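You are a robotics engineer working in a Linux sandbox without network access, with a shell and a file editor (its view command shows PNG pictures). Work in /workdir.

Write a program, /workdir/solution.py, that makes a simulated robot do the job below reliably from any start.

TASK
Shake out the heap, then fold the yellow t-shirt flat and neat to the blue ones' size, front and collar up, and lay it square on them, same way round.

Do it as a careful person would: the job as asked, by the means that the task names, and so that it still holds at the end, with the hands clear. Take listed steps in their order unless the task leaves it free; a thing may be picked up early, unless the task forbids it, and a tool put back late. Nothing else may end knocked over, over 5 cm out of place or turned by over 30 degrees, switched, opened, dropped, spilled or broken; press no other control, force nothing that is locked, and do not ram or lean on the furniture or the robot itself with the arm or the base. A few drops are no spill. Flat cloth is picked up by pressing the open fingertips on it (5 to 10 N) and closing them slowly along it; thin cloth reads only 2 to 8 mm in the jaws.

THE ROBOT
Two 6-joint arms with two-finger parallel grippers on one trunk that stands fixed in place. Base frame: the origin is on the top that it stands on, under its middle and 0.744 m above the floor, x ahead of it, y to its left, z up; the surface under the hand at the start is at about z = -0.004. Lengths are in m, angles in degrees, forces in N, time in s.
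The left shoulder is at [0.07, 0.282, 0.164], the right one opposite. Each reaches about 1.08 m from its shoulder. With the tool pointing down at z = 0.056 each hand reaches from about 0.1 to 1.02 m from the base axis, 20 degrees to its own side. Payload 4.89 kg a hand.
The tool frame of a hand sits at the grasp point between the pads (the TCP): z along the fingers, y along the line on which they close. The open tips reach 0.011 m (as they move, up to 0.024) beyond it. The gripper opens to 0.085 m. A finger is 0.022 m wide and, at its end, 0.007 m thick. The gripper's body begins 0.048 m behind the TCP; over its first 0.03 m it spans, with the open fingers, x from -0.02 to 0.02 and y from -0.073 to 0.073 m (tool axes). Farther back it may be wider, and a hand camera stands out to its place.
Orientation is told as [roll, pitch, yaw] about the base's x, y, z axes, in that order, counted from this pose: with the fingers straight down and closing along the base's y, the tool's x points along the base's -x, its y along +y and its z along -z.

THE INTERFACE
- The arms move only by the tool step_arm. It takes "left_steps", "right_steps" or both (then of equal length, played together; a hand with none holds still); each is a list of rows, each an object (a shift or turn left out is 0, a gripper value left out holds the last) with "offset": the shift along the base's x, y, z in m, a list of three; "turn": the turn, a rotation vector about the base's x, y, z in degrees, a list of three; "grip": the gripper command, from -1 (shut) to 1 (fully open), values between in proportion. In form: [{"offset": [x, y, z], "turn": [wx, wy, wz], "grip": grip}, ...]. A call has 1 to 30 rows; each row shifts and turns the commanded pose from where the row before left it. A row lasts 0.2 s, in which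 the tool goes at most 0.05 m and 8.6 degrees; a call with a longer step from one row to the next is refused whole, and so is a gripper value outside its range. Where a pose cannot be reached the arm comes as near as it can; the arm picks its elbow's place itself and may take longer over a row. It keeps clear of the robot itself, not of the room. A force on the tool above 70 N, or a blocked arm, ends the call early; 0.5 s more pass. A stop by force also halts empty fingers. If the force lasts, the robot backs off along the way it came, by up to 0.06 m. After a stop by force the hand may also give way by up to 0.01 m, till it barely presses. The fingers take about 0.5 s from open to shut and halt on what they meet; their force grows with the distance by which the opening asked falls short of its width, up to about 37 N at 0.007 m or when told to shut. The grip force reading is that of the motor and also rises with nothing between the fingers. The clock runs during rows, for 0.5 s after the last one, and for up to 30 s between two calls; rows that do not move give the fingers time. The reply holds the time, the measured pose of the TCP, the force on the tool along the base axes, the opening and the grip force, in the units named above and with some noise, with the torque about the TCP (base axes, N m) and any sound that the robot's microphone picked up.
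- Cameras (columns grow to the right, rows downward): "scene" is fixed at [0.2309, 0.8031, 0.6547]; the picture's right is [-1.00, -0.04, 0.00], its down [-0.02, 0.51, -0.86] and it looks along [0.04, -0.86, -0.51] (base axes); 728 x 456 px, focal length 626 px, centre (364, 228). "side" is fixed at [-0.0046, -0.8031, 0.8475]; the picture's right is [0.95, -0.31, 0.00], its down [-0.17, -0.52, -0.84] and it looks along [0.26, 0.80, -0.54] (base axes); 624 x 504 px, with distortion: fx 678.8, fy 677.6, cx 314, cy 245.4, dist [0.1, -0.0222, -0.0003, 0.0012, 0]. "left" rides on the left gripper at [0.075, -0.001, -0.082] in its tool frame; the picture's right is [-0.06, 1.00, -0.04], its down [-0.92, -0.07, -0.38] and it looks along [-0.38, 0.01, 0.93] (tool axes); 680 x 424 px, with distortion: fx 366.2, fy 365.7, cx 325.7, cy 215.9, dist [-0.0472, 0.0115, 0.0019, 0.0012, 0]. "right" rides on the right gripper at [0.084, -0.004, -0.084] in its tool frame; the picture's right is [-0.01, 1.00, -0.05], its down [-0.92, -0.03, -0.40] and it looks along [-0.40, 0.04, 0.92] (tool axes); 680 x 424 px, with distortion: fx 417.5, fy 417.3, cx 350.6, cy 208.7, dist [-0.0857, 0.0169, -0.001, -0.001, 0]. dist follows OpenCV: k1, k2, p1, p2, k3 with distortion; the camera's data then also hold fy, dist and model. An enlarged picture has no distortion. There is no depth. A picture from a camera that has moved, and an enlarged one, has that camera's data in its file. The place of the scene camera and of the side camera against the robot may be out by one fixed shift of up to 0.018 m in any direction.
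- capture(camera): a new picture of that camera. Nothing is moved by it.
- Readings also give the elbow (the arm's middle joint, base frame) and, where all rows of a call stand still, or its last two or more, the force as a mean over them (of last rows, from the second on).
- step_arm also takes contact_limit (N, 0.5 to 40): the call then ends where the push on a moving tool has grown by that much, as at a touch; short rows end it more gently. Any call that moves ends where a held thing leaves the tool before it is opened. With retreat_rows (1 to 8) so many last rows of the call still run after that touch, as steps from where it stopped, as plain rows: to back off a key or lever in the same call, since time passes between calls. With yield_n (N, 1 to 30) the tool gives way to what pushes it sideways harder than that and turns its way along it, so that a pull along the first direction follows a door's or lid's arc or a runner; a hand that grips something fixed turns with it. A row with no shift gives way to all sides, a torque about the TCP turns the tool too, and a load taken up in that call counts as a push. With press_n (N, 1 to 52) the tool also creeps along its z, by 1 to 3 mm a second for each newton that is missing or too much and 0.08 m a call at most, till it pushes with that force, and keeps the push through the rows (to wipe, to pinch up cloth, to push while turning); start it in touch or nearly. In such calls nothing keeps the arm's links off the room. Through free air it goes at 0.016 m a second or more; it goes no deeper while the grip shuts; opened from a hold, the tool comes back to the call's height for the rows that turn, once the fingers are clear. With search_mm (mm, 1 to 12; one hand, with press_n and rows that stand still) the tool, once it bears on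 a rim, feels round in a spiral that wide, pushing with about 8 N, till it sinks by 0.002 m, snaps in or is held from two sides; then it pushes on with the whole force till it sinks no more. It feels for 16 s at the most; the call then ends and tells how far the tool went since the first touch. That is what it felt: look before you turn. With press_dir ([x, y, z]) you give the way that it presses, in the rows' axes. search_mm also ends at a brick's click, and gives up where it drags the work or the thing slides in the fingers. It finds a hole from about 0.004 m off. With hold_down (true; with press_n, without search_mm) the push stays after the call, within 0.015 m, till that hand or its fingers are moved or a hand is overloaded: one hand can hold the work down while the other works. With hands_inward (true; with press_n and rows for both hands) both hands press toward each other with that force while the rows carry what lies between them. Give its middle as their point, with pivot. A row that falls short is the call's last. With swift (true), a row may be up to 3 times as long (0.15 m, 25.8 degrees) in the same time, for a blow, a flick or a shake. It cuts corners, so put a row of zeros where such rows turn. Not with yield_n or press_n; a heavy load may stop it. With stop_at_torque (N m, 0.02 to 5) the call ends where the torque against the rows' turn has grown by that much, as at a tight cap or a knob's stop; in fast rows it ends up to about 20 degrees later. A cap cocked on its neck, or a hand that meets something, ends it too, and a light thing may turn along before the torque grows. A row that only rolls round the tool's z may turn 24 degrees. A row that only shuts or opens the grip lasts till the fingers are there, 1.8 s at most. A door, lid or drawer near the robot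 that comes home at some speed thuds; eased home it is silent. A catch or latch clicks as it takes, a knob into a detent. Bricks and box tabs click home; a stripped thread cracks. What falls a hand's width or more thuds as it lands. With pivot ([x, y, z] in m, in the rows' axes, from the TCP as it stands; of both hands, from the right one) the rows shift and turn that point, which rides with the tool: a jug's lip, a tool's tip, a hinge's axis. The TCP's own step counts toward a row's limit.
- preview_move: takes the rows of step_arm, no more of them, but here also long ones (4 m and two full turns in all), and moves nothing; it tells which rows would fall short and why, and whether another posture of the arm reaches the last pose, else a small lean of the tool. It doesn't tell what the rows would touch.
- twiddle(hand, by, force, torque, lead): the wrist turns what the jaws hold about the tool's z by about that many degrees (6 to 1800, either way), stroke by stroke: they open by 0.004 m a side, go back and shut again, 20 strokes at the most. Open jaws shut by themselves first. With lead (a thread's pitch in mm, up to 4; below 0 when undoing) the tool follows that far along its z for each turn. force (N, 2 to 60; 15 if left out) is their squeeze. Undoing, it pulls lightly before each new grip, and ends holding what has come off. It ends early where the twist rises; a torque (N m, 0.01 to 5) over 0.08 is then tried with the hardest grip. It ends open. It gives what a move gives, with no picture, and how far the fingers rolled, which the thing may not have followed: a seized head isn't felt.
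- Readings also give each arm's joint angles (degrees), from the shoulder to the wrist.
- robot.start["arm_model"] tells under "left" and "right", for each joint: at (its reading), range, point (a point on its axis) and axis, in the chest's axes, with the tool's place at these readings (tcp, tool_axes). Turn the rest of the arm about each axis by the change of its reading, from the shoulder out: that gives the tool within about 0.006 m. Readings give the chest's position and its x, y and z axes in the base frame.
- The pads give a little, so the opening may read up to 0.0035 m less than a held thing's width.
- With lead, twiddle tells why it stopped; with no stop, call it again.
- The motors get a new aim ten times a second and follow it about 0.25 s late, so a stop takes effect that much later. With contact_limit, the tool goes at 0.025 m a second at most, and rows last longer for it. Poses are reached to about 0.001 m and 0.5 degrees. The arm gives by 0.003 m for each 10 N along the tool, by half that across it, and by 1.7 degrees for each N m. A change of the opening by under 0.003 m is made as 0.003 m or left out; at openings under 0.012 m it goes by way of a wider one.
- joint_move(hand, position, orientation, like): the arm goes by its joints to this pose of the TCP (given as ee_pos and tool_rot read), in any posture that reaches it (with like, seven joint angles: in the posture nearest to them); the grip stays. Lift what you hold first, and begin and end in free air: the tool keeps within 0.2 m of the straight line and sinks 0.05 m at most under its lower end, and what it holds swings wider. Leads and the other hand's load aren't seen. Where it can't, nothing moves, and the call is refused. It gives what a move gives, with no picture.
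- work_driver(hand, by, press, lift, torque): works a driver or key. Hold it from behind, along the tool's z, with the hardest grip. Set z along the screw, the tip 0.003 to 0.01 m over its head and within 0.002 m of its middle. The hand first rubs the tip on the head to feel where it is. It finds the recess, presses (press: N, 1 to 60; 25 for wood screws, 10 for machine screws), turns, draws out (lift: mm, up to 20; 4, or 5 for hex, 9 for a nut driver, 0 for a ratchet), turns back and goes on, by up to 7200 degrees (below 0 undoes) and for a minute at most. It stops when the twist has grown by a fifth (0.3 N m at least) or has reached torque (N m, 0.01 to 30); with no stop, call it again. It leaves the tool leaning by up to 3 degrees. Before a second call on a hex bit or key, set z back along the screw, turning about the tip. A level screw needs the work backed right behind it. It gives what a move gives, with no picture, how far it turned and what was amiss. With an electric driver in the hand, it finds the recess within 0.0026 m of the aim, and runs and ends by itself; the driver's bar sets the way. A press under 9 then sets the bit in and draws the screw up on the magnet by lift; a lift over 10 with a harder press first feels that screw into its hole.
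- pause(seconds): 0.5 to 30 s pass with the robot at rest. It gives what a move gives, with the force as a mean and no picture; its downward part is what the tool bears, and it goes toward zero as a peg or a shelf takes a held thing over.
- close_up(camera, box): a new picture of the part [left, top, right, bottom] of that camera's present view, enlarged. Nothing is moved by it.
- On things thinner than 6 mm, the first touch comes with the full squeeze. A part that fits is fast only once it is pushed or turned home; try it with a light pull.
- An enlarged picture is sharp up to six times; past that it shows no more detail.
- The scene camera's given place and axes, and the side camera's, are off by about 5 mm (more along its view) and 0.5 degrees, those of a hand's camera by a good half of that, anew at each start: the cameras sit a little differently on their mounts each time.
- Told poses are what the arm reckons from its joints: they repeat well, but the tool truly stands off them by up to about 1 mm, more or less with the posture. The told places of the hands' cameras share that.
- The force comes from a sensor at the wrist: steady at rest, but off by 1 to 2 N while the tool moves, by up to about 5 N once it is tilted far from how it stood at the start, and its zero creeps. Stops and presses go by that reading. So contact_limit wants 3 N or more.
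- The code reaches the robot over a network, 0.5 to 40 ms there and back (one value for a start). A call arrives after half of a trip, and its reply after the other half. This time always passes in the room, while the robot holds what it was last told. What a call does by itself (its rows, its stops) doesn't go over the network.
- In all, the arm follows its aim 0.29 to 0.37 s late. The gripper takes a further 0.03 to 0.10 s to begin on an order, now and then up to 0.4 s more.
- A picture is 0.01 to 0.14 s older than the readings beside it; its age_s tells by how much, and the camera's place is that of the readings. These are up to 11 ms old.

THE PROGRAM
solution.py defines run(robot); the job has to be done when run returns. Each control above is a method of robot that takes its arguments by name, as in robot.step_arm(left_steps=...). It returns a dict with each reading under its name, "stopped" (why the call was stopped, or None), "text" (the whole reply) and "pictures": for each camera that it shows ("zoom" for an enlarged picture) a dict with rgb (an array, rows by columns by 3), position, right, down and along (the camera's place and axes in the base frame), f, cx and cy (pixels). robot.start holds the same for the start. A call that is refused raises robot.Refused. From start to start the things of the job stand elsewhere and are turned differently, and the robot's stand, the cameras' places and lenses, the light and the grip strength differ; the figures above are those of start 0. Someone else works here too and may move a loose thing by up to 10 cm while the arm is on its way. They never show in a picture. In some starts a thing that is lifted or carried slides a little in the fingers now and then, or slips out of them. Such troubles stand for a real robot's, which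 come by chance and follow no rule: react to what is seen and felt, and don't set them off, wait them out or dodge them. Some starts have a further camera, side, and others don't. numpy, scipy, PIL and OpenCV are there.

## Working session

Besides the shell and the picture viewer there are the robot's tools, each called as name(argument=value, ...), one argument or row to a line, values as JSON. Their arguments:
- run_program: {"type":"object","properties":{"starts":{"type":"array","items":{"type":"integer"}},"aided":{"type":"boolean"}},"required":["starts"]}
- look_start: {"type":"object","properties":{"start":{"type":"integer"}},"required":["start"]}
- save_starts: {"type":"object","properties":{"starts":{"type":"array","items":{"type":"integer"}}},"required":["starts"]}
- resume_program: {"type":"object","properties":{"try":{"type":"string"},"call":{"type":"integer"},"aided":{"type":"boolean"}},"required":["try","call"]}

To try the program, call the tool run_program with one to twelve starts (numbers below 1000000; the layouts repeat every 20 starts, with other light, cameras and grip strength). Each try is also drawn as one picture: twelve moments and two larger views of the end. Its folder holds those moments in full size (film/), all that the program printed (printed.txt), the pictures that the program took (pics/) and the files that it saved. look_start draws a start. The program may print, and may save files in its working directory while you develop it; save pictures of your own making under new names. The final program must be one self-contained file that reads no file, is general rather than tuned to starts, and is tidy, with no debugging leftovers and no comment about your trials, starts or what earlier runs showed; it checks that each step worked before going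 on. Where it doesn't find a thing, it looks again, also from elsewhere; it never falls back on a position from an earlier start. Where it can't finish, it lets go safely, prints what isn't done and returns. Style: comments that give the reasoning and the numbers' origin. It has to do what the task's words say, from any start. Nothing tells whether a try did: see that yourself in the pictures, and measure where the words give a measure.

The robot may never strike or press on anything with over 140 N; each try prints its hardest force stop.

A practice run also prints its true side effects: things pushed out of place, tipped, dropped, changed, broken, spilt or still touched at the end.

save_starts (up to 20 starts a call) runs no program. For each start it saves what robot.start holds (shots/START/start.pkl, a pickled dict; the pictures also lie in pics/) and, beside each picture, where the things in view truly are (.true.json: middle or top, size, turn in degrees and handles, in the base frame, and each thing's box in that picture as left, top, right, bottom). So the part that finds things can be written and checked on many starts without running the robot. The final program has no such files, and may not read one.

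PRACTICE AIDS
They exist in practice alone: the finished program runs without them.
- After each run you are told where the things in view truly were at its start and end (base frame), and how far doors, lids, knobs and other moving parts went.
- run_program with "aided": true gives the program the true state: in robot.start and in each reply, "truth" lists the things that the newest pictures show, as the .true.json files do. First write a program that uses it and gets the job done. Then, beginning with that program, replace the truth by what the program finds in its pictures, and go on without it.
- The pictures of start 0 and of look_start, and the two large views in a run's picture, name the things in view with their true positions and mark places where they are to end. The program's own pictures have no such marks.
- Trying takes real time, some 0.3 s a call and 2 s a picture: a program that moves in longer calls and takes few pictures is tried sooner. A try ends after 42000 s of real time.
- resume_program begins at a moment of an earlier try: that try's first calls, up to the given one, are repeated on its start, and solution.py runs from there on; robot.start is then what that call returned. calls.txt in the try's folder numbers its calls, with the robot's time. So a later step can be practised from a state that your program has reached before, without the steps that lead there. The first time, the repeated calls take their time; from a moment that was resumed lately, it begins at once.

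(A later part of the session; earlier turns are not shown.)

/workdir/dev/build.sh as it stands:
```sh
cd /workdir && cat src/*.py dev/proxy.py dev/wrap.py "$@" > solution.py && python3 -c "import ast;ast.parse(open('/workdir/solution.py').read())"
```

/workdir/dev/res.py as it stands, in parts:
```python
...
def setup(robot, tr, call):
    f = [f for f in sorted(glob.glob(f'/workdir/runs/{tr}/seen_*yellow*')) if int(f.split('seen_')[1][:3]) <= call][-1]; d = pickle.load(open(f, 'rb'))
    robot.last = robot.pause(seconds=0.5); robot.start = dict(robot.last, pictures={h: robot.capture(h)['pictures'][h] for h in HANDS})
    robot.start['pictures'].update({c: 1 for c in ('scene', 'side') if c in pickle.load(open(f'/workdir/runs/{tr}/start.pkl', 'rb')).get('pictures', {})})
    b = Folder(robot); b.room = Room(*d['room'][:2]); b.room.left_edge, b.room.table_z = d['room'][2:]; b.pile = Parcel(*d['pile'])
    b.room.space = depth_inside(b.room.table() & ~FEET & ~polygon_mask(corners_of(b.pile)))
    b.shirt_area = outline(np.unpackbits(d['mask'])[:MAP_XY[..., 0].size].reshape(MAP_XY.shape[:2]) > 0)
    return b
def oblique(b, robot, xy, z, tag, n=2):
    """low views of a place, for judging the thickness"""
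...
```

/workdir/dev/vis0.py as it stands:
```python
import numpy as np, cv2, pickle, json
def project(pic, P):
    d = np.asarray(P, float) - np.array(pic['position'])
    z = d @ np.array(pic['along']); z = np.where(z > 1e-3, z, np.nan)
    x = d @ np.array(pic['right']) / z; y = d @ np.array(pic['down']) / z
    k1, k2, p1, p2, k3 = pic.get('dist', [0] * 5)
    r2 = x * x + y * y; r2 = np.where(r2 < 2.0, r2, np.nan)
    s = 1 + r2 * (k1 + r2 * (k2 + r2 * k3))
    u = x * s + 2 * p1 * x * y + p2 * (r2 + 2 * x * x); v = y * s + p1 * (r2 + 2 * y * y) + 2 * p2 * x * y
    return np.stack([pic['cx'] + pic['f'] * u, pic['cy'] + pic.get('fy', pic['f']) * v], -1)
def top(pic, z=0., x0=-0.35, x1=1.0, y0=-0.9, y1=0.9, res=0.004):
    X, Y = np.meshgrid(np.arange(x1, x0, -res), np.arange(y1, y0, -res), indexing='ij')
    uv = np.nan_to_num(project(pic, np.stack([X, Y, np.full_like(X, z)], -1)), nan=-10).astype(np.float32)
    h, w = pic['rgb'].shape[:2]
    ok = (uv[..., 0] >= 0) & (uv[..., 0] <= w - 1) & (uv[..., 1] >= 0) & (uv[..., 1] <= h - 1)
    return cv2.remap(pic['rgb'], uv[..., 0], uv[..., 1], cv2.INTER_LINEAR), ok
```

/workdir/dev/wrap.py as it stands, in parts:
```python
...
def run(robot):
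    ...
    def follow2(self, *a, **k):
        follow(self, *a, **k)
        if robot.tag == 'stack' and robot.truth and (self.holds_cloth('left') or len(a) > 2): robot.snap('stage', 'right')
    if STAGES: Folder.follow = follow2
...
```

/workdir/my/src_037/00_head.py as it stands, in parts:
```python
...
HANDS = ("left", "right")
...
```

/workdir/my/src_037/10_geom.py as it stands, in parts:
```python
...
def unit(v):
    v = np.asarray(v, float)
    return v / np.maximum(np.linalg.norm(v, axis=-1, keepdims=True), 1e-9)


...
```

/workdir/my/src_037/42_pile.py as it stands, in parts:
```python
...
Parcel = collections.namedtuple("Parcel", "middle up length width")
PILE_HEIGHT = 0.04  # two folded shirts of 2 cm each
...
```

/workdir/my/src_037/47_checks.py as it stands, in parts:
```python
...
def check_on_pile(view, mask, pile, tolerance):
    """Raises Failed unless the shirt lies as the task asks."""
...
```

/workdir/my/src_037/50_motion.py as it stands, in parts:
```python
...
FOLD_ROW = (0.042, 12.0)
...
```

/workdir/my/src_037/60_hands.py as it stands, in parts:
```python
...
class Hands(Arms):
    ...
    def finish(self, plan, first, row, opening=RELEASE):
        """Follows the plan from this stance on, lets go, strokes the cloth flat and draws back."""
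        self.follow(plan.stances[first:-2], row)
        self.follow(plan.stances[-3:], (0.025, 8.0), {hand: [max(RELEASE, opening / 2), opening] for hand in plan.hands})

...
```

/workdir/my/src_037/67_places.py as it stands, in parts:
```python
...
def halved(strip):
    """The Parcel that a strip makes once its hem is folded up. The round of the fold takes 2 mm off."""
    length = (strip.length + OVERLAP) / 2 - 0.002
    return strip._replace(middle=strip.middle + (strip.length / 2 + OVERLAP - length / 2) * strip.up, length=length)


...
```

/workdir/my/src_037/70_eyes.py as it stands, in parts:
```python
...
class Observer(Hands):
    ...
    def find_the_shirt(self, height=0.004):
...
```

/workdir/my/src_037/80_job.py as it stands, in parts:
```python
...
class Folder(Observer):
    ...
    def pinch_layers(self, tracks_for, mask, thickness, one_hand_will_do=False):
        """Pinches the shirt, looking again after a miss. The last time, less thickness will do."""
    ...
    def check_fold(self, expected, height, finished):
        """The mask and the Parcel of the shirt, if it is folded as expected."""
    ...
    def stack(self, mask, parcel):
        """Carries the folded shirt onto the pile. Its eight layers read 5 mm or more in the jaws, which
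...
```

```bash
cd /workdir && grep -n -E '>> fold|SLEEVE|folded_square|pinch|pat |cap ' runs/037_start169/log.txt | sed -n 14,50p | cut -c1-200; cat dev/t20.py dev/t56.py; cat dev/caps.py
```

```text
64:[  396   85.7 #43] == pinch True cpu 0.0
74:[  519  101.1 #51]   cap left spread_by_ends [[0.465, 0.375, 0.004], [0.302, 0.125, 0.003], [0.545, -0.112, -0.005], [0.172, 0.19, -0.005]] [0.295, -0.04, -0.002] 0.67 0.018
81:[  599  136.3 #54] == pinch True cpu 0.0
91:[  721  150.0 #62]   cap left lay_flat [[0.348, 0.424, 0.003], [0.599, 0.264, -0.004], [0.513, -0.066, -0.004], [0.112, 0.178, -0.003]] [0.264, -0.022, -0.004] 0.94 0.015
94:[  722  150.0 #62] >> fold [[0.262, -0.018], [0.517, 0.856], 1.002, '<(168,)>', '<(168,)>']
98:[  758  157.9 #65] == pinch True cpu 0.2
101:[  813  162.6 #67] SLEEVE 1 0.012 stroke False
103:[  815  165.4 #69]   cap left sleeve [[0.477, 0.344, 0.001], [0.599, 0.264, -0.004], [0.514, -0.066, -0.004], [0.338, 0.043, 0.006]] [0.264, -0.021, -0.004] 0.72 0.028
106:[  845  172.6 #71] == pat None cpu 0.0
108:[  848  174.9 #73]   cap left fold [[0.477, 0.344, 0.001], [0.599, 0.264, -0.004], [0.514, -0.066, -0.004], [0.34, 0.041, 0.002]] [0.264, -0.021, -0.004] 0.72 0.028
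112:[  878  180.6 #76] == pinch True cpu 0.0
115:[  924  185.0 #78] SLEEVE -1 0.011 stroke False
117:[  927  187.8 #80]   cap right sleeve [[0.479, 0.345, 0.001], [0.503, 0.318, 0.006], [0.276, 0.089, 0.018], [0.341, 0.043, 0.002]] [0.265, -0.021, -0.004] 0.51 0.027
120:[  955  194.8 #82] == pat None cpu 0.1
122:[  957  197.7 #84]   cap left fold [[0.479, 0.345, 0.001], [0.503, 0.318, 0.006], [0.275, 0.092, 0.016], [0.341, 0.043, 0.002]] [0.265, -0.021, -0.004] 0.51 0.022
123:[  958  197.7 #84] == folded_square [[0.371, 0.163], [-0.522, -0.853], 0.431, 0.185] cpu 0.0
127:[ 1001  209.2 #87] == pat None cpu 0.1
131:[ 1048  218.7 #90] == pat None cpu 0.1
133:[ 1050  220.8 #92]   cap left fold [[0.475, 0.343, 0.002], [0.503, 0.318, 0.006], [0.276, 0.093, 0.016], [0.341, 0.043, 0.002]] [0.267, -0.019, -0.004] 0.52 0.019
134:[ 1050  220.8 #92] == folded_square [[0.368, 0.162], [-0.515, -0.857], 0.427, 0.189] cpu 0.0
138:[ 1088  228.1 #95] == pinch True cpu 0.0
142:[ 1158  236.0 #99]   cap left fold [[0.252, -0.035, -0.003], [0.289, -0.058, -0.004], [0.27, 0.092, 0.011], [0.344, 0.047, 0.001]] [0.27, -0.015, -0.004] 0.28 0.026
144:[ 1159  236.0 #99] == folded_square [[0.307, 0.059], [-0.485, -0.875], 0.224, 0.186] cpu 0.0
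148:[ 1161  238.4 #101]   cap right stack [[0.252, -0.035, -0.003], [0.289, -0.058, -0.004], [0.27, 0.092, 0.011], [0.344, 0.047, 0.001]] [0.27, -0.015, -0.004] 0.28 0.026
155:[ 1232  246.6 #106] == pinch True cpu 0.0
160:[ 1507  259.5 #111]   cap right stack [[0.501, -0.178, 0.05], [0.515, -0.296, 0.039], [0.42, -0.218, 0.047], [0.457, -0.278, 0.045]] [0.514, -0.252, 0.043] 0.27 0.071
161:[ 1507  259.5 #112]   cap right sterA [[0.501, -0.178, 0.05], [0.515, -0.296, 0.039], [0.42, -0.218, 0.047], [0.457, -0.278, 0.045]] [0.514, -0.252, 0.043] 0.27 0.071
163:[ 1509  261.4 #114]   cap right sterA [[0.501, -0.178, 0.05], [0.515, -0.296, 0.039], [0.42, -0.218, 0.047], [0.457, -0.278, 0.045]] [0.514, -0.252, 0.043] 0.27 0.071
166:[ 1540  270.5 #116] == pat None cpu 0.2
168:[ 1542  271.8 #118]   cap left stack [[0.501, -0.178, 0.05], [0.515, -0.296, 0.039], [0.42, -0.218, 0.047], [0.457, -0.278, 0.045]] [0.514, -0.252, 0.043] 0.28 0.071
169:[ 1543  271.8 #119]   cap left sterB [[0.501, -0.178, 0.05], [0.515, -0.296, 0.039], [0.42, -0.218, 0.047], [0.457, -0.278, 0.045]] [0.514, -0.252, 0.043] 0.28 0.071
171:[ 1544  273.1 #121]   cap left sterB [[0.501, -0.178, 0.05], [0.515, -0.296, 0.039], [0.42, -0.218, 0.047], [0.457, -0.278, 0.045]] [0.514, -0.252, 0.043] 0.28 0.071
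174:[ 1574  278.0 #123] == pat None cpu 0.0
176:[ 1576  279.2 #125]   cap left stack [[0.501, -0.178, 0.05], [0.515, -0.296, 0.039], [0.421, -0.218, 0.044], [0.457, -0.278, 0.043]] [0.514, -0.253, 0.042] 0.28 0.071
177:[ 1577  279.2 #126]   cap left sterC [[0.501, -0.178, 0.05], [0.515, -0.296, 0.039], [0.421, -0.218, 0.044], [0.457, -0.278, 0.043]] [0.514, -0.253, 0.042] 0.28 0.071
179:[ 1578  280.5 #128]   cap left sterC [[0.501, -0.178, 0.05], [0.515, -0.296, 0.039], [0.421, -0.218, 0.044], [0.457, -0.278, 0.043]] [0.514, -0.253, 0.042] 0.28 0.071
182:[ 1580  281.6 #130]   cap left stack [[0.501, -0.178, 0.05], [0.515, -0.296, 0.039], [0.421, -0.218, 0.044], [0.457, -0.278, 0.043]] [0.514, -0.253, 0.042] 0.28 0.071
exec(open('/workdir/dev/lib.py').read())
from multiprocessing import Pool
cv2.setNumThreads(1)
L=pickle.load(open('dev/layouts.pkl','rb'))
st=np.array([[0.4,0.3,0.3,0,0,0],[0.4,-0.2,0.3,0,0,0.]])
def room_of(k):
    a,dist,le,P=L[k]; P=Parcel(*P); room=Room(direction(a),dist); room.left_edge=le; room.space=depth_inside(room.table()&~FEET&~polygon_mask(corners_of(P))); return room,P
def job(k):
    room,P=room_of(k); t=time.process_time(); R=folding_places(room,st,P); out=f'{k} pile {np.round(P.middle,2)} {heading(P.up):.0f} cpu {time.process_time()-t:.0f} n {len(R)}'
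    rng=np.random.default_rng(1)
    for p in R[:2]:
        c=lambda o,al:[(lambda q: round(q.cost) if q else 99)(plan_tracks(room,tr,st)) for tr in folding_moves(Shirt(o,al,1.0,None,None),P,0)]
        ok=np.mean([np.array(c(p.origin+0.012*rng.normal(size=2),direction(heading(p.along)+3*rng.normal())))<99 for _ in range(8)],0)
        out+=f' | {p.cost:.0f} {np.round(p.origin,2)} {heading(p.along):.0f} gap {sample(room.space,placed(RIM,p.origin,p.along)).min():.3f} {c(p.origin,p.along)} {np.round(ok,1)}'
    return out
if __name__=='__main__':
    with Pool(2) as p:
        for o in p.imap(job,[int(a) for a in sys.argv[1:]] or sorted(L)): print(o,flush=True)
# leans in the half fold's pinch at the best places
exec(open('/workdir/dev/t20.py').read().split("def job")[0])
def job(k):
    room,P=room_of(k); t=time.process_time(); R=folding_places(room,st,P); p=R[0]; out=f'{k} cpu {time.process_time()-t:.0f} cost {p.cost:.0f} {np.round(p.origin,2)} {heading(p.along):.0f} gap {sample(room.space,placed(RIM,p.origin,p.along)).min():.3f}'
    rng=np.random.default_rng(1)
    for i in range(7):
        al=direction(heading(p.along)+3*rng.normal()*(i>0)); tr=folding_moves(Shirt(p.origin+0.012*rng.normal(size=2)*(i>0),al,1.0,None,None),P,0)[0]; q=plan_tracks(room,tr,st)
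        out+=f' {q.cost:.0f}{np.round(q.stances[1,:,4:]@al).astype(int)}' if q else ' X'
    return out
if __name__=='__main__':
    with Pool(2) as p:
        for o in p.imap(job,[int(a) for a in sys.argv[1:]] or sorted(L)): print(o,flush=True)
import sys, glob, pickle, re, numpy as np, cv2
sys.path.insert(0,'/workdir/dev')
from vis0 import project
def tile(f, w, marks=True):
    d=pickle.load(open(f,'rb')); im=d['pic']['rgb'].copy()
    if marks:
      for t in d.get('truth') or []:
        if 'own_corners' in t:
            for p,c in zip(t['own_corners']+[t['neck']],[(255,0,0),(255,0,255),(0,255,0),(0,255,255),(0,0,255)]):
                uv=project(d['pic'],p)
                if np.isfinite(uv).all(): cv2.circle(im,tuple(int(v) for v in uv),4,c,1)
    im=cv2.resize(im,(w,int(w*im.shape[0]/im.shape[1])),interpolation=cv2.INTER_AREA if w<im.shape[1] else cv2.INTER_CUBIC)
    h=int(w*0.624); out=np.zeros((h,w,3),np.uint8)
    if im.shape[0]>h+2: im=cv2.resize(im,(int(w*h/im.shape[0]),h))
    out[:im.shape[0],:im.shape[1]]=im[:h]
    cv2.putText(out,re.sub(r'.*runs/|\.pkl|cap_','',f),(3,14),0,0.5,(255,0,0),1)
    return out
def grid(T,cols,out='my/m.png'):
    h=max(t.shape[0] for t in T); w=max(t.shape[1] for t in T)
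    T=[np.pad(t,((0,h-t.shape[0]),(0,w-t.shape[1]),(0,0))) for t in T]
    while len(T)%cols: T.append(np.zeros_like(T[0]))
    cv2.imwrite(out,np.vstack([np.hstack(T[i:i+cols]) for i in range(0,len(T),cols)])[...,::-1])
if __name__=='__main__':
    grid([tile(f,int(sys.argv[2])) for f in sys.argv[3:]],int(sys.argv[1]))
```

```bash
cd /workdir && cat > dev/x3.py <<'EOF'

OVERLAP = 0.0
_stacking_tracks = stacking_tracks
def stacking_tracks(parcel, pile, table_z, mask=None):
    return _stacking_tracks(parcel._replace(up=-parcel.up), pile._replace(up=-pile.up), table_z, mask)
def dev_run(robot):
    b = setup(robot, '037_start169', 84); b.tolerance = 0.03; robot.tag = 'fold'
    b.camera_errors = {h: np.zeros(3) for h in HANDS}
    mask, strip = b.check_fold(Parcel(np.array([0.371, 0.163]), unit([-0.522, -0.853]), 0.425, 0.176), 0.007, finished=False)
    plan = b.pinch_layers(functools.partial(half_fold_tracks, strip, b.room.table_z), mask, 0.0021)
    b.finish(plan, 3, FOLD_ROW)
    m, parcel = b.check_fold(halved(strip), 0.012, finished=False)
    b.pat_fold = b.pat_chest = lambda *a: None
    b.stack(m, parcel)
    try: check_on_pile(*b.find_the_shirt(PILE_HEIGHT + 0.02), b.pile, 0.018)
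    except Failed: pass
    oblique(b, robot, b.pile.middle, 0.04, 'obl')
STAGES = True
EOF
sed -i "s/robot.snap('stage', 'right')/robot.snap('stage', 'right', 'scene', 'side')/" dev/wrap.py
cat > dev/t75.py <<'EOF'
src=open('/workdir/dev/t20.py').read().replace("from multiprocessing","exec(open('/workdir/dev/x3.py').read().split('def dev_run')[0])\nfrom multiprocessing")
exec(src)
EOF
(nohup python3 dev/t75.py > my/t75.txt 2>&1; nohup python3 dev/t20.py > my/t20.txt 2>&1) > /dev/null 2>&1 &
sh dev/build.sh dev/res.py dev/x3.py
```

```text
(no output)
```

resume_program(
  try="037_start169",
  call=84,
  aided=true,
)

```text
start 169: the program ran to its end; ended at 265 s after 50 calls; force stops 0; side effects: none; picture: runs/038_start169/film.png
truly, at the start (base frame, m): yellow t-shirt middle [0.232, 0.018, 0.025], its own corners (two of the hem, then the upper outer ends) [[0.198, 0.013, 0.002], [0.223, 0.002, -0.004], [0.274, -0.077, -0.005], [0.222, 0.122, -0.004]], the middle of its top edge [0.278, 0.028, -0.004], 21% lying open; folded blue t-shirt middle [0.405, -0.255, 0.024]; folded blue t-shirt middle [0.398, -0.251, 0.004]
truly, at the end (base frame, m): yellow t-shirt middle [0.388, -0.277, 0.048], its own corners (two of the hem, then the upper outer ends) [[0.439, -0.22, 0.055], [0.495, -0.289, 0.051], [0.368, -0.232, 0.043], [0.397, -0.296, 0.048]], the middle of its top edge [0.439, -0.319, 0.054], 28% lying open; folded blue t-shirt middle [0.406, -0.256, 0.023]; folded blue t-shirt middle [0.398, -0.251, 0.004]
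```

```bash
cd /workdir; cut -c1-220 runs/038_start169/log.txt; cut -c1-150 my/t75.txt; cut -c1-150 my/t20.txt; python3 dev/caps.py 4 420 $(ls runs/038_start169/cap_* | tail -n +3)
```

```text
[    1  198.8 #2]   cap left  [[0.479, 0.345, 0.001], [0.503, 0.318, 0.006], [0.275, 0.092, 0.016], [0.341, 0.043, 0.002]] [0.265, -0.021, -0.004] 0.51 0.022
[    2  198.8 #3]   cap right  [[0.479, 0.345, 0.001], [0.503, 0.318, 0.006], [0.275, 0.092, 0.016], [0.341, 0.043, 0.002]] [0.265, -0.021, -0.004] 0.51 0.022
[    3  200.7 #4]   2r swift=True l:[0.3173,0.1983,0.3894] F[-0.2,-0.5,-0.3] o85.3 r:[0.2513,-0.1892,0.399] F[0.0,-0.2,-0.2] o84.8
[    4  200.7 #5]   cap left fold [[0.479, 0.345, 0.001], [0.503, 0.318, 0.006], [0.275, 0.092, 0.016], [0.341, 0.043, 0.002]] [0.265, -0.021, -0.004] 0.51 0.022
[    4  200.7 #5] == folded_square [[0.373, 0.163], [-0.515, -0.857], 0.431, 0.185] cpu 0.0
[    6  203.8 #6]   9r swift=True l:[0.4158,0.386,0.0683] F[0.3,0.5,-0.2] o53.2 r:[0.547,0.3025,0.0669] F[0.6,-0.9,0.0] o42.8
[   11  205.0 #7]   3r l:[0.4205,0.3836,0.019] F[0.2,0.0,1.3] o53.5 r:[0.5424,0.3059,0.0204] F[-0.1,-0.7,3.5] o43.2
[   17  205.8 #8]   1r l:[0.4206,0.3835,0.0185] F[0.2,-0.2,2.9] o53.5 r:[0.5424,0.306,0.0203] F[0.0,-0.7,4.1] o43.2
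[   30  207.5 #9]   5r l:[0.4081,0.3626,0.023] F[0.9,0.8,0.8] o2.7 r:[0.5325,0.2888,0.0228] F[0.7,0.1,1.3] o3.2
[   30  207.5 #9] == pinch True cpu 0.0
[   62  211.1 #10]   15r swift=True l:[0.2119,0.0348,0.0436] F[0.2,1.4,0.1] o2.7 r:[0.332,-0.0468,0.0423] F[1.9,0.0,0.0] o3.2
[   75  212.9 #11]   4r l:[0.1935,0.013,0.0971] F[-0.2,1.4,-0.3] o22.0 r:[0.3198,-0.0764,0.0962] F[1.6,-0.3,-0.3] o22.0
[   77  215.6 #12]   10r swift=True l:[0.3417,0.0247,0.3719] F[-2.0,-0.5,-0.6] o85.3 r:[0.3203,-0.2704,0.2497] F[0.1,0.0,0.0] o22.0
[   77  215.6 #13]   cap left fold [[0.266, -0.012, -0.001], [0.295, -0.027, 0.0], [0.273, 0.089, 0.013], [0.343, 0.048, 0.001]] [0.267, -0.014, -0.004] 0.26 0.031
[   78  215.6 #13] == folded_square [[0.318, 0.078], [-0.508, -0.862], 0.216, 0.182] cpu 0.0
[   78  215.6 #13] >> stack [[0.318, 0.078], [-0.508, -0.862], 0.216, 0.182]
[   79  217.6 #14]   2r swift=True l:[0.3162,0.1139,0.4002] F[-0.2,0.7,-0.2] o85.3 r:[0.4563,-0.219,0.3756] F[0.2,-1.0,-0.4] o85.3
[   79  217.6 #15]   cap right stack [[0.266, -0.012, -0.001], [0.295, -0.027, 0.0], [0.273, 0.089, 0.013], [0.343, 0.048, 0.001]] [0.267, -0.014, -0.004] 0.26 0.031
[   79  217.6 #15] == fit_pile [[0.401, -0.253], [0.97, 0.242], 0.21, 0.175] cpu 0.1
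[   81  220.2 #16]   9r swift=True l:[0.2066,0.0282,0.0671] F[-0.1,0.0,0.1] o54.0 r:[0.3379,-0.0461,0.0672] F[0.4,-0.6,-0.2] o51.2
[   88  221.4 #17]   3r l:[0.2072,0.0285,0.0195] F[-0.1,0.3,7.2] o54.8 r:[0.3348,-0.0428,0.0206] F[-0.3,1.1,8.6] o52.5
[  112  223.1 #18]   5r l:[0.2196,0.0494,0.0238] F[-0.5,-1.5,6.1] o4.5 r:[0.3462,-0.0238,0.026] F[-1.3,-2.6,8.8] o5.3
[  129  224.5 #19]   4r l:[0.2064,0.0292,0.0214] F[0.5,0.7,0.7] o54.0 r:[0.3337,-0.044,0.0221] F[0.6,0.8,2.4] o51.5
[  138  225.5 #20]   1r l:[0.2062,0.0285,0.0669] F[0.1,0.5,-0.6] o53.5 r:[0.3375,-0.0466,0.0674] F[0.4,-0.6,-0.4] o51.2
[  138  225.5 #20] == pinch False cpu 0.0
[  141  227.9 #21]   8r swift=True l:[0.3593,0.05,0.3724] F[-1.7,-0.8,-0.4] o85.3 r:[0.1632,-0.1383,0.2495] F[0.4,0.1,-0.4] o51.2
[  141  227.9 #22]   cap left stack [[0.256, -0.009, -0.003], [0.301, -0.026, -0.001], [0.273, 0.09, 0.013], [0.343, 0.05, 0.001]] [0.269, -0.012, -0.004] 0.26 0.031
[  144  231.4 #23]   12r swift=True l:[0.2058,0.0277,0.0673] F[-0.3,0.2,-0.4] o56.5 r:[0.338,-0.0461,0.0667] F[0.4,-0.7,-0.2] o51.2
[  151  232.6 #24]   3r l:[0.2065,0.0271,0.0193] F[-1.4,1.0,6.3] o56.8 r:[0.3342,-0.043,0.0203] F[-0.2,0.9,8.6] o52.5
[  172  234.2 #25]   5r l:[0.2197,0.0491,0.0235] F[-0.7,-1.6,5.8] o6.0 r:[0.346,-0.0238,0.0253] F[0.6,-2.5,5.8] o4.5
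[  190  235.6 #26]   4r l:[0.2059,0.0278,0.0212] F[0.0,0.7,0.5] o56.0 r:[0.334,-0.0434,0.0223] F[0.8,0.2,2.3] o51.2
[  198  236.4 #27]   1r l:[0.206,0.028,0.0667] F[0.1,0.1,-0.5] o56.0 r:[0.3388,-0.0466,0.0669] F[0.3,-0.3,-0.5] o51.2
[  198  236.4 #27] == pinch False cpu 0.0
[  204  239.9 #28]   14r swift=True l:[0.358,0.05,0.3718] F[-1.4,-0.3,-0.1] o84.8 r:[0.1636,-0.1376,0.2493] F[0.4,0.0,-0.7] o51.2
[  205  239.9 #29]   cap left stack [[0.257, -0.009, -0.002], [0.301, -0.026, 0.002], [0.272, 0.091, 0.013], [0.343, 0.05, 0.001]] [0.27, -0.011, -0.004] 0.25 0.031
[  208  244.2 #30]   16r swift=True l:[0.2063,0.0283,0.067] F[-0.1,0.4,-0.2] o56.8 r:[0.3389,-0.0452,0.0661] F[0.2,-0.4,-0.2] o48.0
[  215  245.4 #31]   3r l:[0.2068,0.0273,0.0189] F[-0.9,1.5,5.0] o57.3 r:[0.3351,-0.0411,0.0207] F[-0.5,1.1,9.7] o49.3
[  237  247.0 #32]   5r l:[0.2206,0.0497,0.024] F[-0.1,-1.5,4.6] o6.7 r:[0.3465,-0.024,0.0248] F[-0.5,-2.8,7.6] o6.5
[  237  247.0 #32] == pinch True cpu 0.0
[  277  250.6 #33]   15r swift=True l:[0.2497,-0.2188,0.2796] F[-0.4,0.6,-0.5] o4.0 r:[0.2849,-0.3589,0.2799] F[0.3,-0.4,-0.4] o4.7
[  278  250.6 #34]   cap right stage [[0.22, -0.26, 0.23], [0.258, -0.335, 0.267], [0.222, -0.298, 0.131], [0.288, -0.331, 0.157]] [0.264, -0.365, 0.214] 0.13 0.284
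[  279  250.6 #35]   cap scene stage [[0.22, -0.26, 0.23], [0.258, -0.336, 0.267], [0.224, -0.297, 0.131], [0.288, -0.332, 0.157]] [0.264, -0.365, 0.213] 0.13 0.284
[  280  250.6 #36]   cap side stage [[0.22, -0.26, 0.23], [0.258, -0.335, 0.267], [0.224, -0.296, 0.131], [0.289, -0.332, 0.157]] [0.263, -0.365, 0.213] 0.13 0.284
[  327  253.9 #37]   13r l:[0.4548,-0.1671,0.0751] F[-0.6,0.4,0.0] o4.0 r:[0.4917,-0.3076,0.0753] F[-0.1,-0.8,0.5] o4.7
[  328  253.9 #38]   cap right stage [[0.428, -0.221, 0.054], [0.465, -0.281, 0.061], [0.37, -0.232, 0.043], [0.401, -0.296, 0.048]] [0.449, -0.317, 0.056] 0.23 0.092
[  329  253.9 #39]   cap scene stage [[0.428, -0.221, 0.054], [0.465, -0.281, 0.061], [0.37, -0.232, 0.043], [0.401, -0.296, 0.048]] [0.449, -0.317, 0.056] 0.23 0.092
[  330  253.9 #40]   cap side stage [[0.428, -0.221, 0.054], [0.465, -0.281, 0.061], [0.37, -0.232, 0.043], [0.401, -0.296, 0.048]] [0.449, -0.317, 0.056] 0.23 0.092
[  346  255.9 #41]   5r l:[0.48,-0.1611,0.1213] F[-0.3,0.0,-0.6] o60.0 r:[0.5168,-0.3068,0.1212] F[0.4,-0.5,-0.5] o60.7
[  347  255.9 #42]   cap right stage [[0.439, -0.22, 0.055], [0.495, -0.289, 0.051], [0.368, -0.232, 0.043], [0.397, -0.296, 0.048]] [0.439, -0.319, 0.054] 0.28 0.09
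[  348  255.9 #43]   cap scene stage [[0.439, -0.22, 0.055], [0.495, -0.289, 0.051], [0.368, -0.232, 0.043], [0.397, -0.296, 0.048]] [0.439, -0.319, 0.054] 0.28 0.09
[  348  255.9 #44]   cap side stage [[0.439, -0.22, 0.055], [0.495, -0.289, 0.051], [0.368, -0.232, 0.043], [0.397, -0.296, 0.048]] [0.439, -0.319, 0.054] 0.28 0.09
[  348  255.9 #44] == stack None cpu 1.3
[  350  258.3 #45]   4r swift=True l:[0.3162,0.1137,0.2505] F[0.1,0.1,0.1] o60.0 r:[0.4091,-0.1975,0.376] F[-0.2,-0.4,-0.1] o85.3
[  351  258.3 #46]   cap right stack [[0.439, -0.22, 0.055], [0.495, -0.289, 0.051], [0.368, -0.232, 0.043], [0.397, -0.296, 0.048]] [0.439, -0.319, 0.054] 0.28 0.09
[  351  258.3 #46] !! folded_square Failed('the folded shirt measures 0.235 by 0.183 m, not 0.210 by 0.175 m')
[  351  258.3 #46] !! check_on_pile Failed('the folded shirt measures 0.235 by 0.183 m, not 0.210 by 0.175 m')
[  353  261.4 #47]   10r swift=True l:[0.3198,0.2696,0.2509] F[-0.3,0.0,-0.4] o60.0 r:[0.3684,-0.1368,0.1958] F[-0.5,-1.0,0.0] o85.3
[  354  261.4 #48]   cap right obl [[0.439, -0.22, 0.055], [0.495, -0.289, 0.051], [0.368, -0.232, 0.043], [0.397, -0.296, 0.048]] [0.439, -0.319, 0.054] 0.28 0.09
[  357  265.3 #49]   12r swift=True l:[0.3199,0.2694,0.2508] F[0.3,0.1,-0.5] o60.0 r:[0.4354,-0.3713,0.196] F[1.8,-0.9,-0.4] o85.3
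[  357  265.3 #50]   cap right obl [[0.439, -0.22, 0.055], [0.495, -0.289, 0.051], [0.368, -0.232, 0.043], [0.397, -0.296, 0.048]] [0.439, -0.319, 0.054] 0.28 0.09
[  357  265.3 #50] END
0 pile [ 0.31 -0.33] -16 cpu 31 n 124 | 32 [ 0.32 -0.13] 60 gap 0.078 [6, 21, 2, 1] [1. 1. 1. 1.] | 32 [ 0.32 -0.11] 60 gap 0.079 [6, 21, 2, 1] [1. 1.
1 pile [ 0.37 -0.07] -36 cpu 46 n 53 | 159 [0.46 0.31] -147 gap -0.015 [31, 22, 11, 36] [0.9 1.  0.8 0.9] | 159 [0.46 0.31] -147 gap -0.014 [31, 22, 1
2 pile [ 0.47 -0.37] -33 cpu 9 n 48 | 11 [0.22 0.01] 14 gap 0.044 [4, 2, 2, 2] [1. 1. 1. 1.] | 12 [ 0.33 -0.11] 62 gap 0.047 [4, 3, 2, 1] [1. 1. 1. 1.
3 pile [ 0.4  -0.35] 4 cpu 25 n 66 | 25 [ 0.15 -0.02] -5 gap 0.025 [6, 6, 2, 2] [1. 1. 1. 1.] | 27 [ 0.13 -0.01] -4 gap 0.039 [12, 6, 2, 2] [1.  0.9 1
4 pile [ 0.29 -0.27] 12 cpu 48 n 69 | 100 [ 0.41 -0.09] 128 gap 0.035 [36, 19, 7, 5] [0.9 1.  1.  1. ] | 100 [ 0.41 -0.08] 128 gap 0.038 [36, 18, 5, 5
5 pile [ 0.47 -0.17] 6 cpu 24 n 88 | 33 [0.2  0.12] 1 gap 0.000 [14, 8, 1, 2] [1. 1. 1. 1.] | 33 [0.2  0.13] 1 gap 0.008 [14, 8, 1, 2] [1.  1.  1.  0.
6 pile [ 0.39 -0.26] 38 cpu 23 n 86 | 26 [ 0.29 -0.05] 59 gap 0.025 [6, 5, 10, 2] [1. 1. 1. 1.] | 26 [ 0.29 -0.06] 58 gap 0.021 [4, 5, 11, 2] [1. 1. 1
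7 pile [ 0.37 -0.41] -10 cpu 25 n 131 | 25 [0.2  0.01] 6 gap 0.084 [4, 17, 1, 1] [1. 1. 1. 1.] | 25 [0.19 0.  ] 3 gap 0.068 [4, 17, 1, 1] [1. 1. 1. 1.
8 pile [ 0.44 -0.32] 56 cpu 68 n 196 | 134 [ 0.35 -0.17] 108 gap 0.037 [99, 11, 5, 3] [0. 1. 1. 1.] | 134 [ 0.35 -0.16] 108 gap 0.039 [99, 11, 5, 3] [
9 pile [ 0.4  -0.25] 14 cpu 21 n 84 | 30 [ 0.25 -0.04] 58 gap 0.052 [10, 2, 9, 2] [1. 1. 1. 1.] | 30 [ 0.26 -0.06] 56 gap 0.033 [12, 2, 9, 2] [1.  1. 
10 pile [ 0.36 -0.43] -23 cpu 25 n 137 | 28 [ 0.19 -0.  ] 1 gap 0.057 [4, 20, 1, 1] [1. 1. 1. 1.] | 28 [0.2  0.02] -0 gap 0.072 [4, 20, 1, 1] [1. 1. 1
11 pile [ 0.54 -0.22] -16 cpu 12 n 40 | 15 [0.2  0.03] 9 gap 0.018 [4, 4, 1, 2] [1. 1. 1. 1.] | 15 [0.19 0.03] 9 gap 0.019 [4, 4, 1, 2] [1. 1. 1. 1.]
12 pile [ 0.44 -0.25] -23 cpu 21 n 85 | 29 [0.18 0.09] -3 gap 0.031 [17, 6, 1, 2] [1. 1. 1. 1.] | 29 [0.18 0.07] 6 gap 0.021 [10, 4, 3, 2] [1. 1. 1. 1
13 pile [ 0.32 -0.26] -20 cpu 13 n 51 | 15 [ 0.35 -0.11] 62 gap 0.048 [4, 5, 2, 1] [1. 1. 1. 1.] | 15 [ 0.37 -0.11] 66 gap 0.061 [4, 5, 2, 1] [1.  1. 
14 pile [ 0.32 -0.22] -87 cpu 32 n 120 | 44 [ 0.24 -0.  ] 59 gap 0.061 [12, 6, 12, 5] [1. 1. 1. 1.] | 44 [ 0.23 -0.  ] 59 gap 0.061 [12, 6, 11, 5] [1.
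15 pile [ 0.43 -0.26] 59 cpu 13 n 47 | 17 [0.19 0.03] 3 gap 0.012 [6, 4, 1, 2] [1. 1. 1. 1.] | 20 [0.19 0.06] 4 gap 0.026 [7, 4, 2, 2] [1. 1. 1. 1.]
16 pile [ 0.2 -0.2] -98 cpu 28 n 108 | 42 [ 0.29 -0.04] 62 gap 0.039 [7, 12, 14, 2] [1. 1. 1. 1.] | 42 [ 0.27 -0.04] 60 gap 0.034 [8, 14, 14, 2] [1.  
17 pile [ 0.32 -0.34] -21 cpu 21 n 96 | 23 [ 0.32 -0.12] 60 gap 0.084 [6, 14, 2, 1] [1. 1. 1. 1.] | 23 [ 0.31 -0.1 ] 57 gap 0.083 [4, 14, 2, 1] [1. 1.
18 pile [ 0.31 -0.19] -1 cpu 27 n 85 | 39 [ 0.25 -0.01] 59 gap 0.041 [8, 4, 22, 4] [1. 1. 1. 1.] | 39 [ 0.26 -0.01] 59 gap 0.043 [8, 4, 22, 4] [1. 1. 
19 pile [ 0.23 -0.18] -17 cpu 41 n 121 | 51 [ 0.25 -0.01] 59 gap 0.069 [11, 10, 19, 5] [1. 1. 1. 1.] | 51 [0.24 0.  ] 57 gap 0.062 [13, 10, 18, 6] [1.
0 pile [ 0.31 -0.33] -16 cpu 45 n 187 | 40 [ 0.33 -0.12] 63 gap 0.085 [6, 28, 2, 1] [1. 1. 1. 1.] | 40 [ 0.32 -0.11] 62 gap 0.090 [6, 28, 2, 1] [1. 1.
1 pile [ 0.37 -0.07] -36 cpu 59 n 89 | 169 [0.47 0.34] -146 gap -0.005 [33, 33, 12, 35] [1.  1.  0.9 0.9] | 169 [0.46 0.33] -146 gap -0.005 [32, 33, 1
2 pile [ 0.47 -0.37] -33 cpu 17 n 81 | 13 [0.2  0.01] 0 gap 0.067 [4, 4, 1, 1] [1. 1. 1. 1.] | 13 [0.21 0.02] 4 gap 0.067 [4, 4, 1, 1] [1. 1. 1. 1.]
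3 pile [ 0.4  -0.35] 4 cpu 24 n 71 | 25 [ 0.38 -0.23] 104 gap 0.014 [13, 7, 3, 2] [1. 1. 1. 1.] | 26 [ 0.39 -0.22] 104 gap 0.021 [11, 7, 2, 2] [1. 1. 
4 pile [ 0.29 -0.27] 12 cpu 63 n 187 | 85 [ 0.2  -0.05] 59 gap 0.037 [31, 25, 12, 8] [1. 1. 1. 1.] | 85 [ 0.19 -0.05] 57 gap 0.034 [35, 20, 15, 8] [1.
5 pile [ 0.47 -0.17] 6 cpu 28 n 105 | 29 [0.2  0.17] -1 gap 0.039 [17, 2, 2, 3] [1. 1. 1. 1.] | 29 [0.19 0.15] -0 gap 0.031 [17, 2, 2, 3] [1. 1. 1. 1.
6 pile [ 0.39 -0.26] 38 cpu 23 n 107 | 29 [0.2  0.12] -12 gap 0.042 [16, 6, 1, 1] [1. 1. 1. 1.] | 29 [0.19 0.12] -11 gap 0.048 [18, 6, 1, 2] [1. 1. 1.
7 pile [ 0.37 -0.41] -10 cpu 22 n 111 | 23 [0.2 0. ] -5 gap 0.049 [4, 16, 1, 1] [1. 1. 1. 1.] | 24 [0.19 0.  ] 5 gap 0.076 [4, 16, 1, 1] [1. 1. 1. 1.]
8 pile [ 0.44 -0.32] 56 cpu 48 n 90 | 91 [ 0.37 -0.2 ] 109 gap -0.006 [33, 5, 3, 3] [1. 1. 1. 1.] | 91 [ 0.37 -0.21] 109 gap -0.007 [30, 5, 5, 3] [1. 
9 pile [ 0.4  -0.25] 14 cpu 27 n 99 | 32 [ 0.28 -0.04] 61 gap 0.056 [10, 2, 10, 2] [1. 1. 1. 1.] | 32 [ 0.28 -0.04] 61 gap 0.058 [10, 2, 10, 2] [1. 1.
10 pile [ 0.36 -0.43] -23 cpu 26 n 143 | 26 [0.19 0.03] 1 gap 0.085 [6, 15, 1, 1] [1. 1. 1. 1.] | 26 [0.2  0.02] 2 gap 0.080 [6, 15, 1, 1] [1. 1. 1. 1
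11 pile [ 0.54 -0.22] -16 cpu 12 n 47 | 17 [0.2  0.03] 12 gap 0.036 [4, 5, 2, 2] [1. 1. 1. 1.] | 17 [0.19 0.04] 10 gap 0.036 [4, 5, 2, 2] [1. 1. 1. 1.
12 pile [ 0.44 -0.25] -23 cpu 26 n 100 | 28 [0.18 0.05] 2 gap 0.009 [13, 4, 1, 2] [1. 1. 1. 1.] | 29 [0.2  0.04] 0 gap -0.014 [7, 4, 1, 2] [0.8 1.  1.
13 pile [ 0.32 -0.26] -20 cpu 22 n 94 | 22 [ 0.39 -0.1 ] 72 gap 0.060 [6, 12, 2, 2] [1. 1. 1. 1.] | 22 [ 0.37 -0.11] 69 gap 0.059 [6, 12, 2, 1] [1. 1.
14 pile [ 0.32 -0.22] -87 cpu 41 n 142 | 43 [ 0.24 -0.02] 59 gap 0.047 [17, 5, 11, 4] [1. 1. 1. 1.] | 43 [ 0.23 -0.02] 59 gap 0.042 [20, 5, 11, 6] [1.
15 pile [ 0.43 -0.26] 59 cpu 24 n 118 | 23 [0.2  0.08] 0 gap 0.026 [11, 4, 1, 2] [1. 1. 1. 1.] | 24 [0.2 0.1] -5 gap 0.043 [16, 4, 1, 2] [1. 1. 1. 1.]
16 pile [ 0.2 -0.2] -98 cpu 39 n 117 | 38 [ 0.27 -0.03] 57 gap 0.043 [12, 9, 12, 2] [1. 1. 1. 1.] | 38 [ 0.28 -0.04] 57 gap 0.033 [14, 9, 16, 2] [1. 1
17 pile [ 0.32 -0.34] -21 cpu 33 n 144 | 30 [ 0.33 -0.1 ] 61 gap 0.087 [6, 20, 2, 1] [1. 1. 1. 1.] | 30 [ 0.33 -0.12] 61 gap 0.082 [6, 20, 2, 1] [1. 1
18 pile [ 0.31 -0.19] -1 cpu 29 n 100 | 36 [ 0.28 -0.03] 60 gap 0.024 [11, 4, 12, 2] [1. 1. 1. 1.] | 36 [ 0.28 -0.02] 58 gap 0.030 [8, 4, 11, 3] [1. 1
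19 pile [ 0.23 -0.18] -17 cpu 65 n 183 | 64 [ 0.23 -0.04] 55 gap 0.029 [22, 20, 15, 4] [1. 1. 1. 1.] | 64 [ 0.23 -0.03] 56 gap 0.036 [19, 20, 15, 4] [
```

View /workdir/my/m.png

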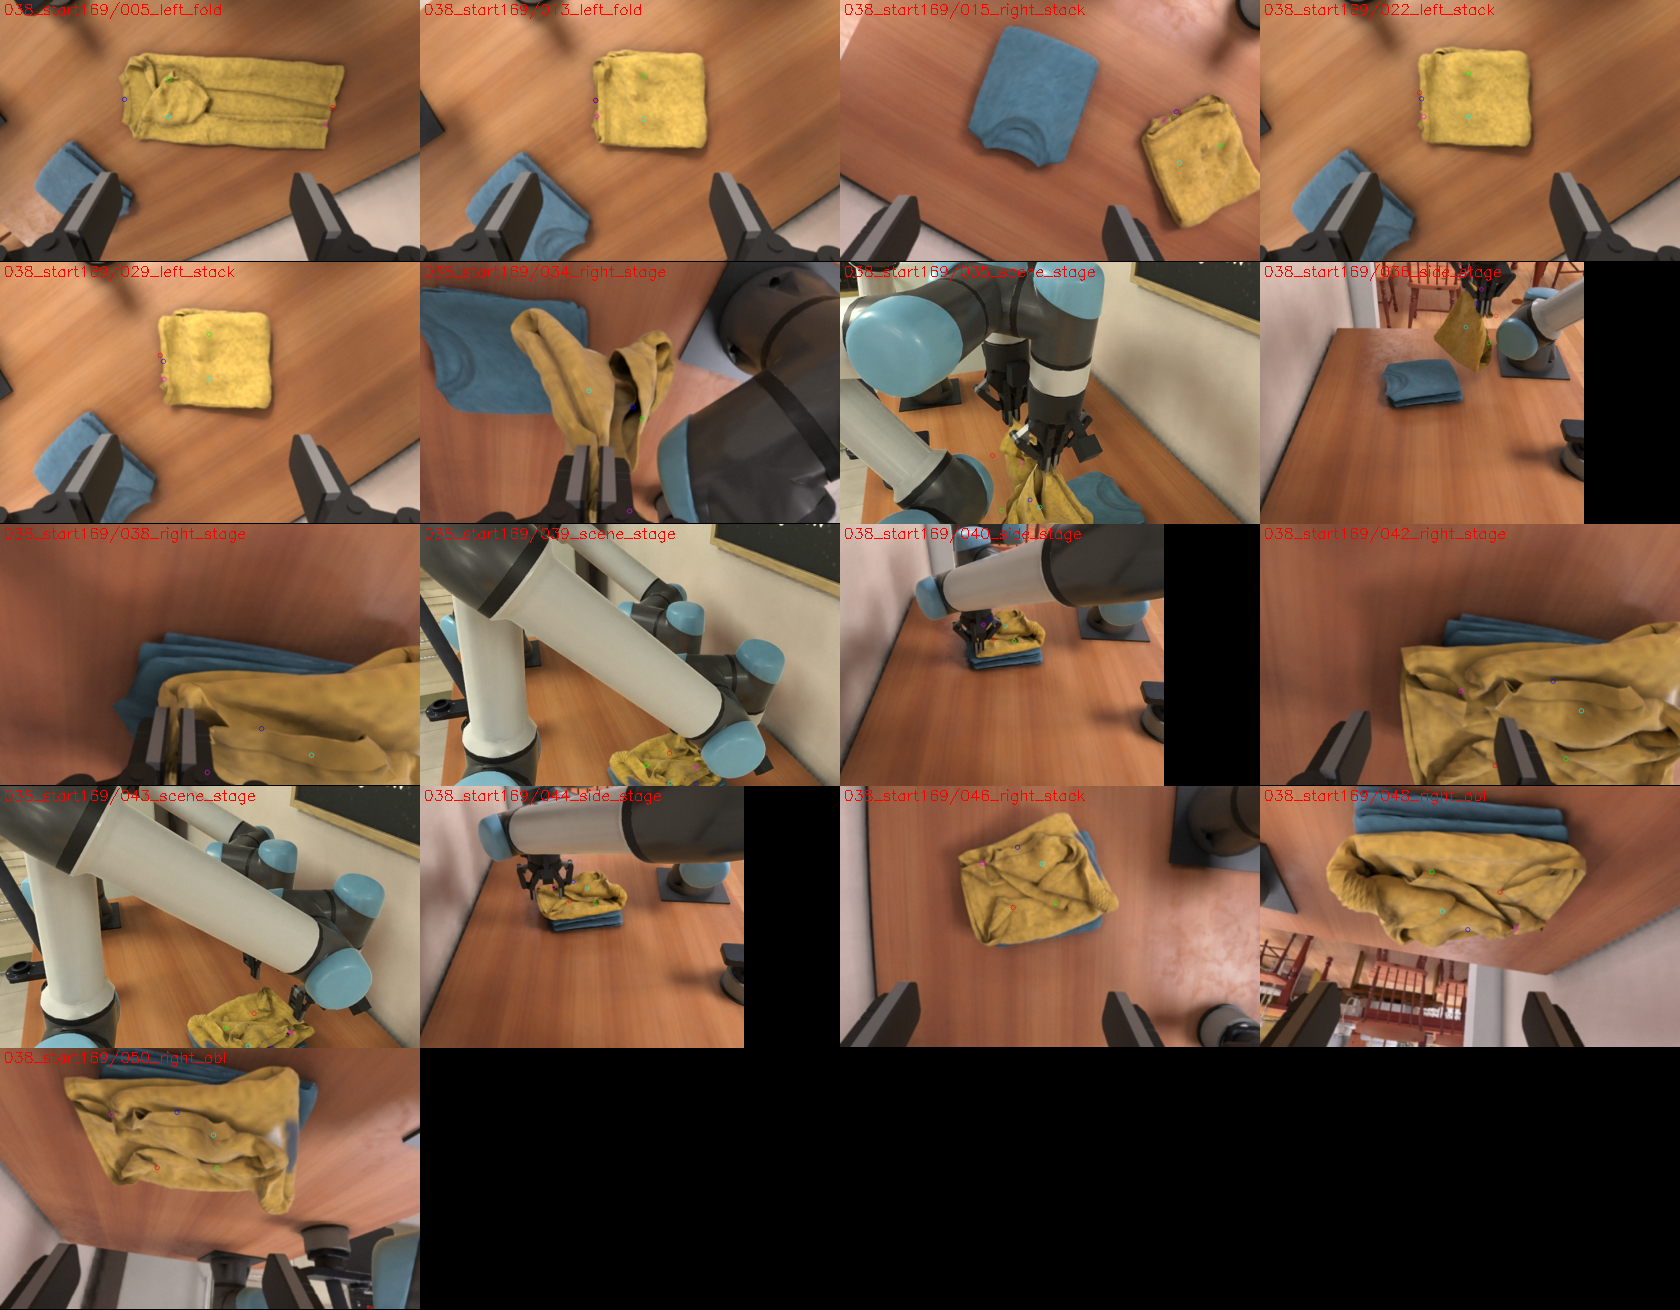

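```bash
cd /workdir && sed -i 's/^OVERLAP = 0.0/OVERLAP = 0.0; FOLD_BITE = 0.054/' dev/x3.py && sed -i "s/robot.snap('stage', 'right', 'scene', 'side')/robot.snap('stage', 'right', 'side')/" dev/wrap.py && sh dev/build.sh dev/res.py dev/x3.py
```

```text
(no output)
```

resume_program(
  try="037_start169",
  call=84,
  aided=true,
)

```text
start 169: the program ran to its end; ended at 239 s after 32 calls; force stops 0; side effects: none; picture: runs/039_start169/film.png
truly, at the start (base frame, m): yellow t-shirt middle [0.232, 0.018, 0.025], its own corners (two of the hem, then the upper outer ends) [[0.198, 0.013, 0.002], [0.223, 0.002, -0.004], [0.274, -0.077, -0.005], [0.222, 0.122, -0.004]], the middle of its top edge [0.278, 0.028, -0.004], 21% lying open; folded blue t-shirt middle [0.405, -0.255, 0.024]; folded blue t-shirt middle [0.398, -0.251, 0.004]
truly, at the end (base frame, m): yellow t-shirt middle [0.381, -0.285, 0.051], its own corners (two of the hem, then the upper outer ends) [[0.481, -0.234, 0.059], [0.509, -0.26, 0.046], [0.358, -0.235, 0.048], [0.379, -0.318, 0.063]], the middle of its top edge [0.421, -0.324, 0.069], 27% lying open; folded blue t-shirt middle [0.406, -0.256, 0.023]; folded blue t-shirt middle [0.398, -0.252, 0.004]
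```

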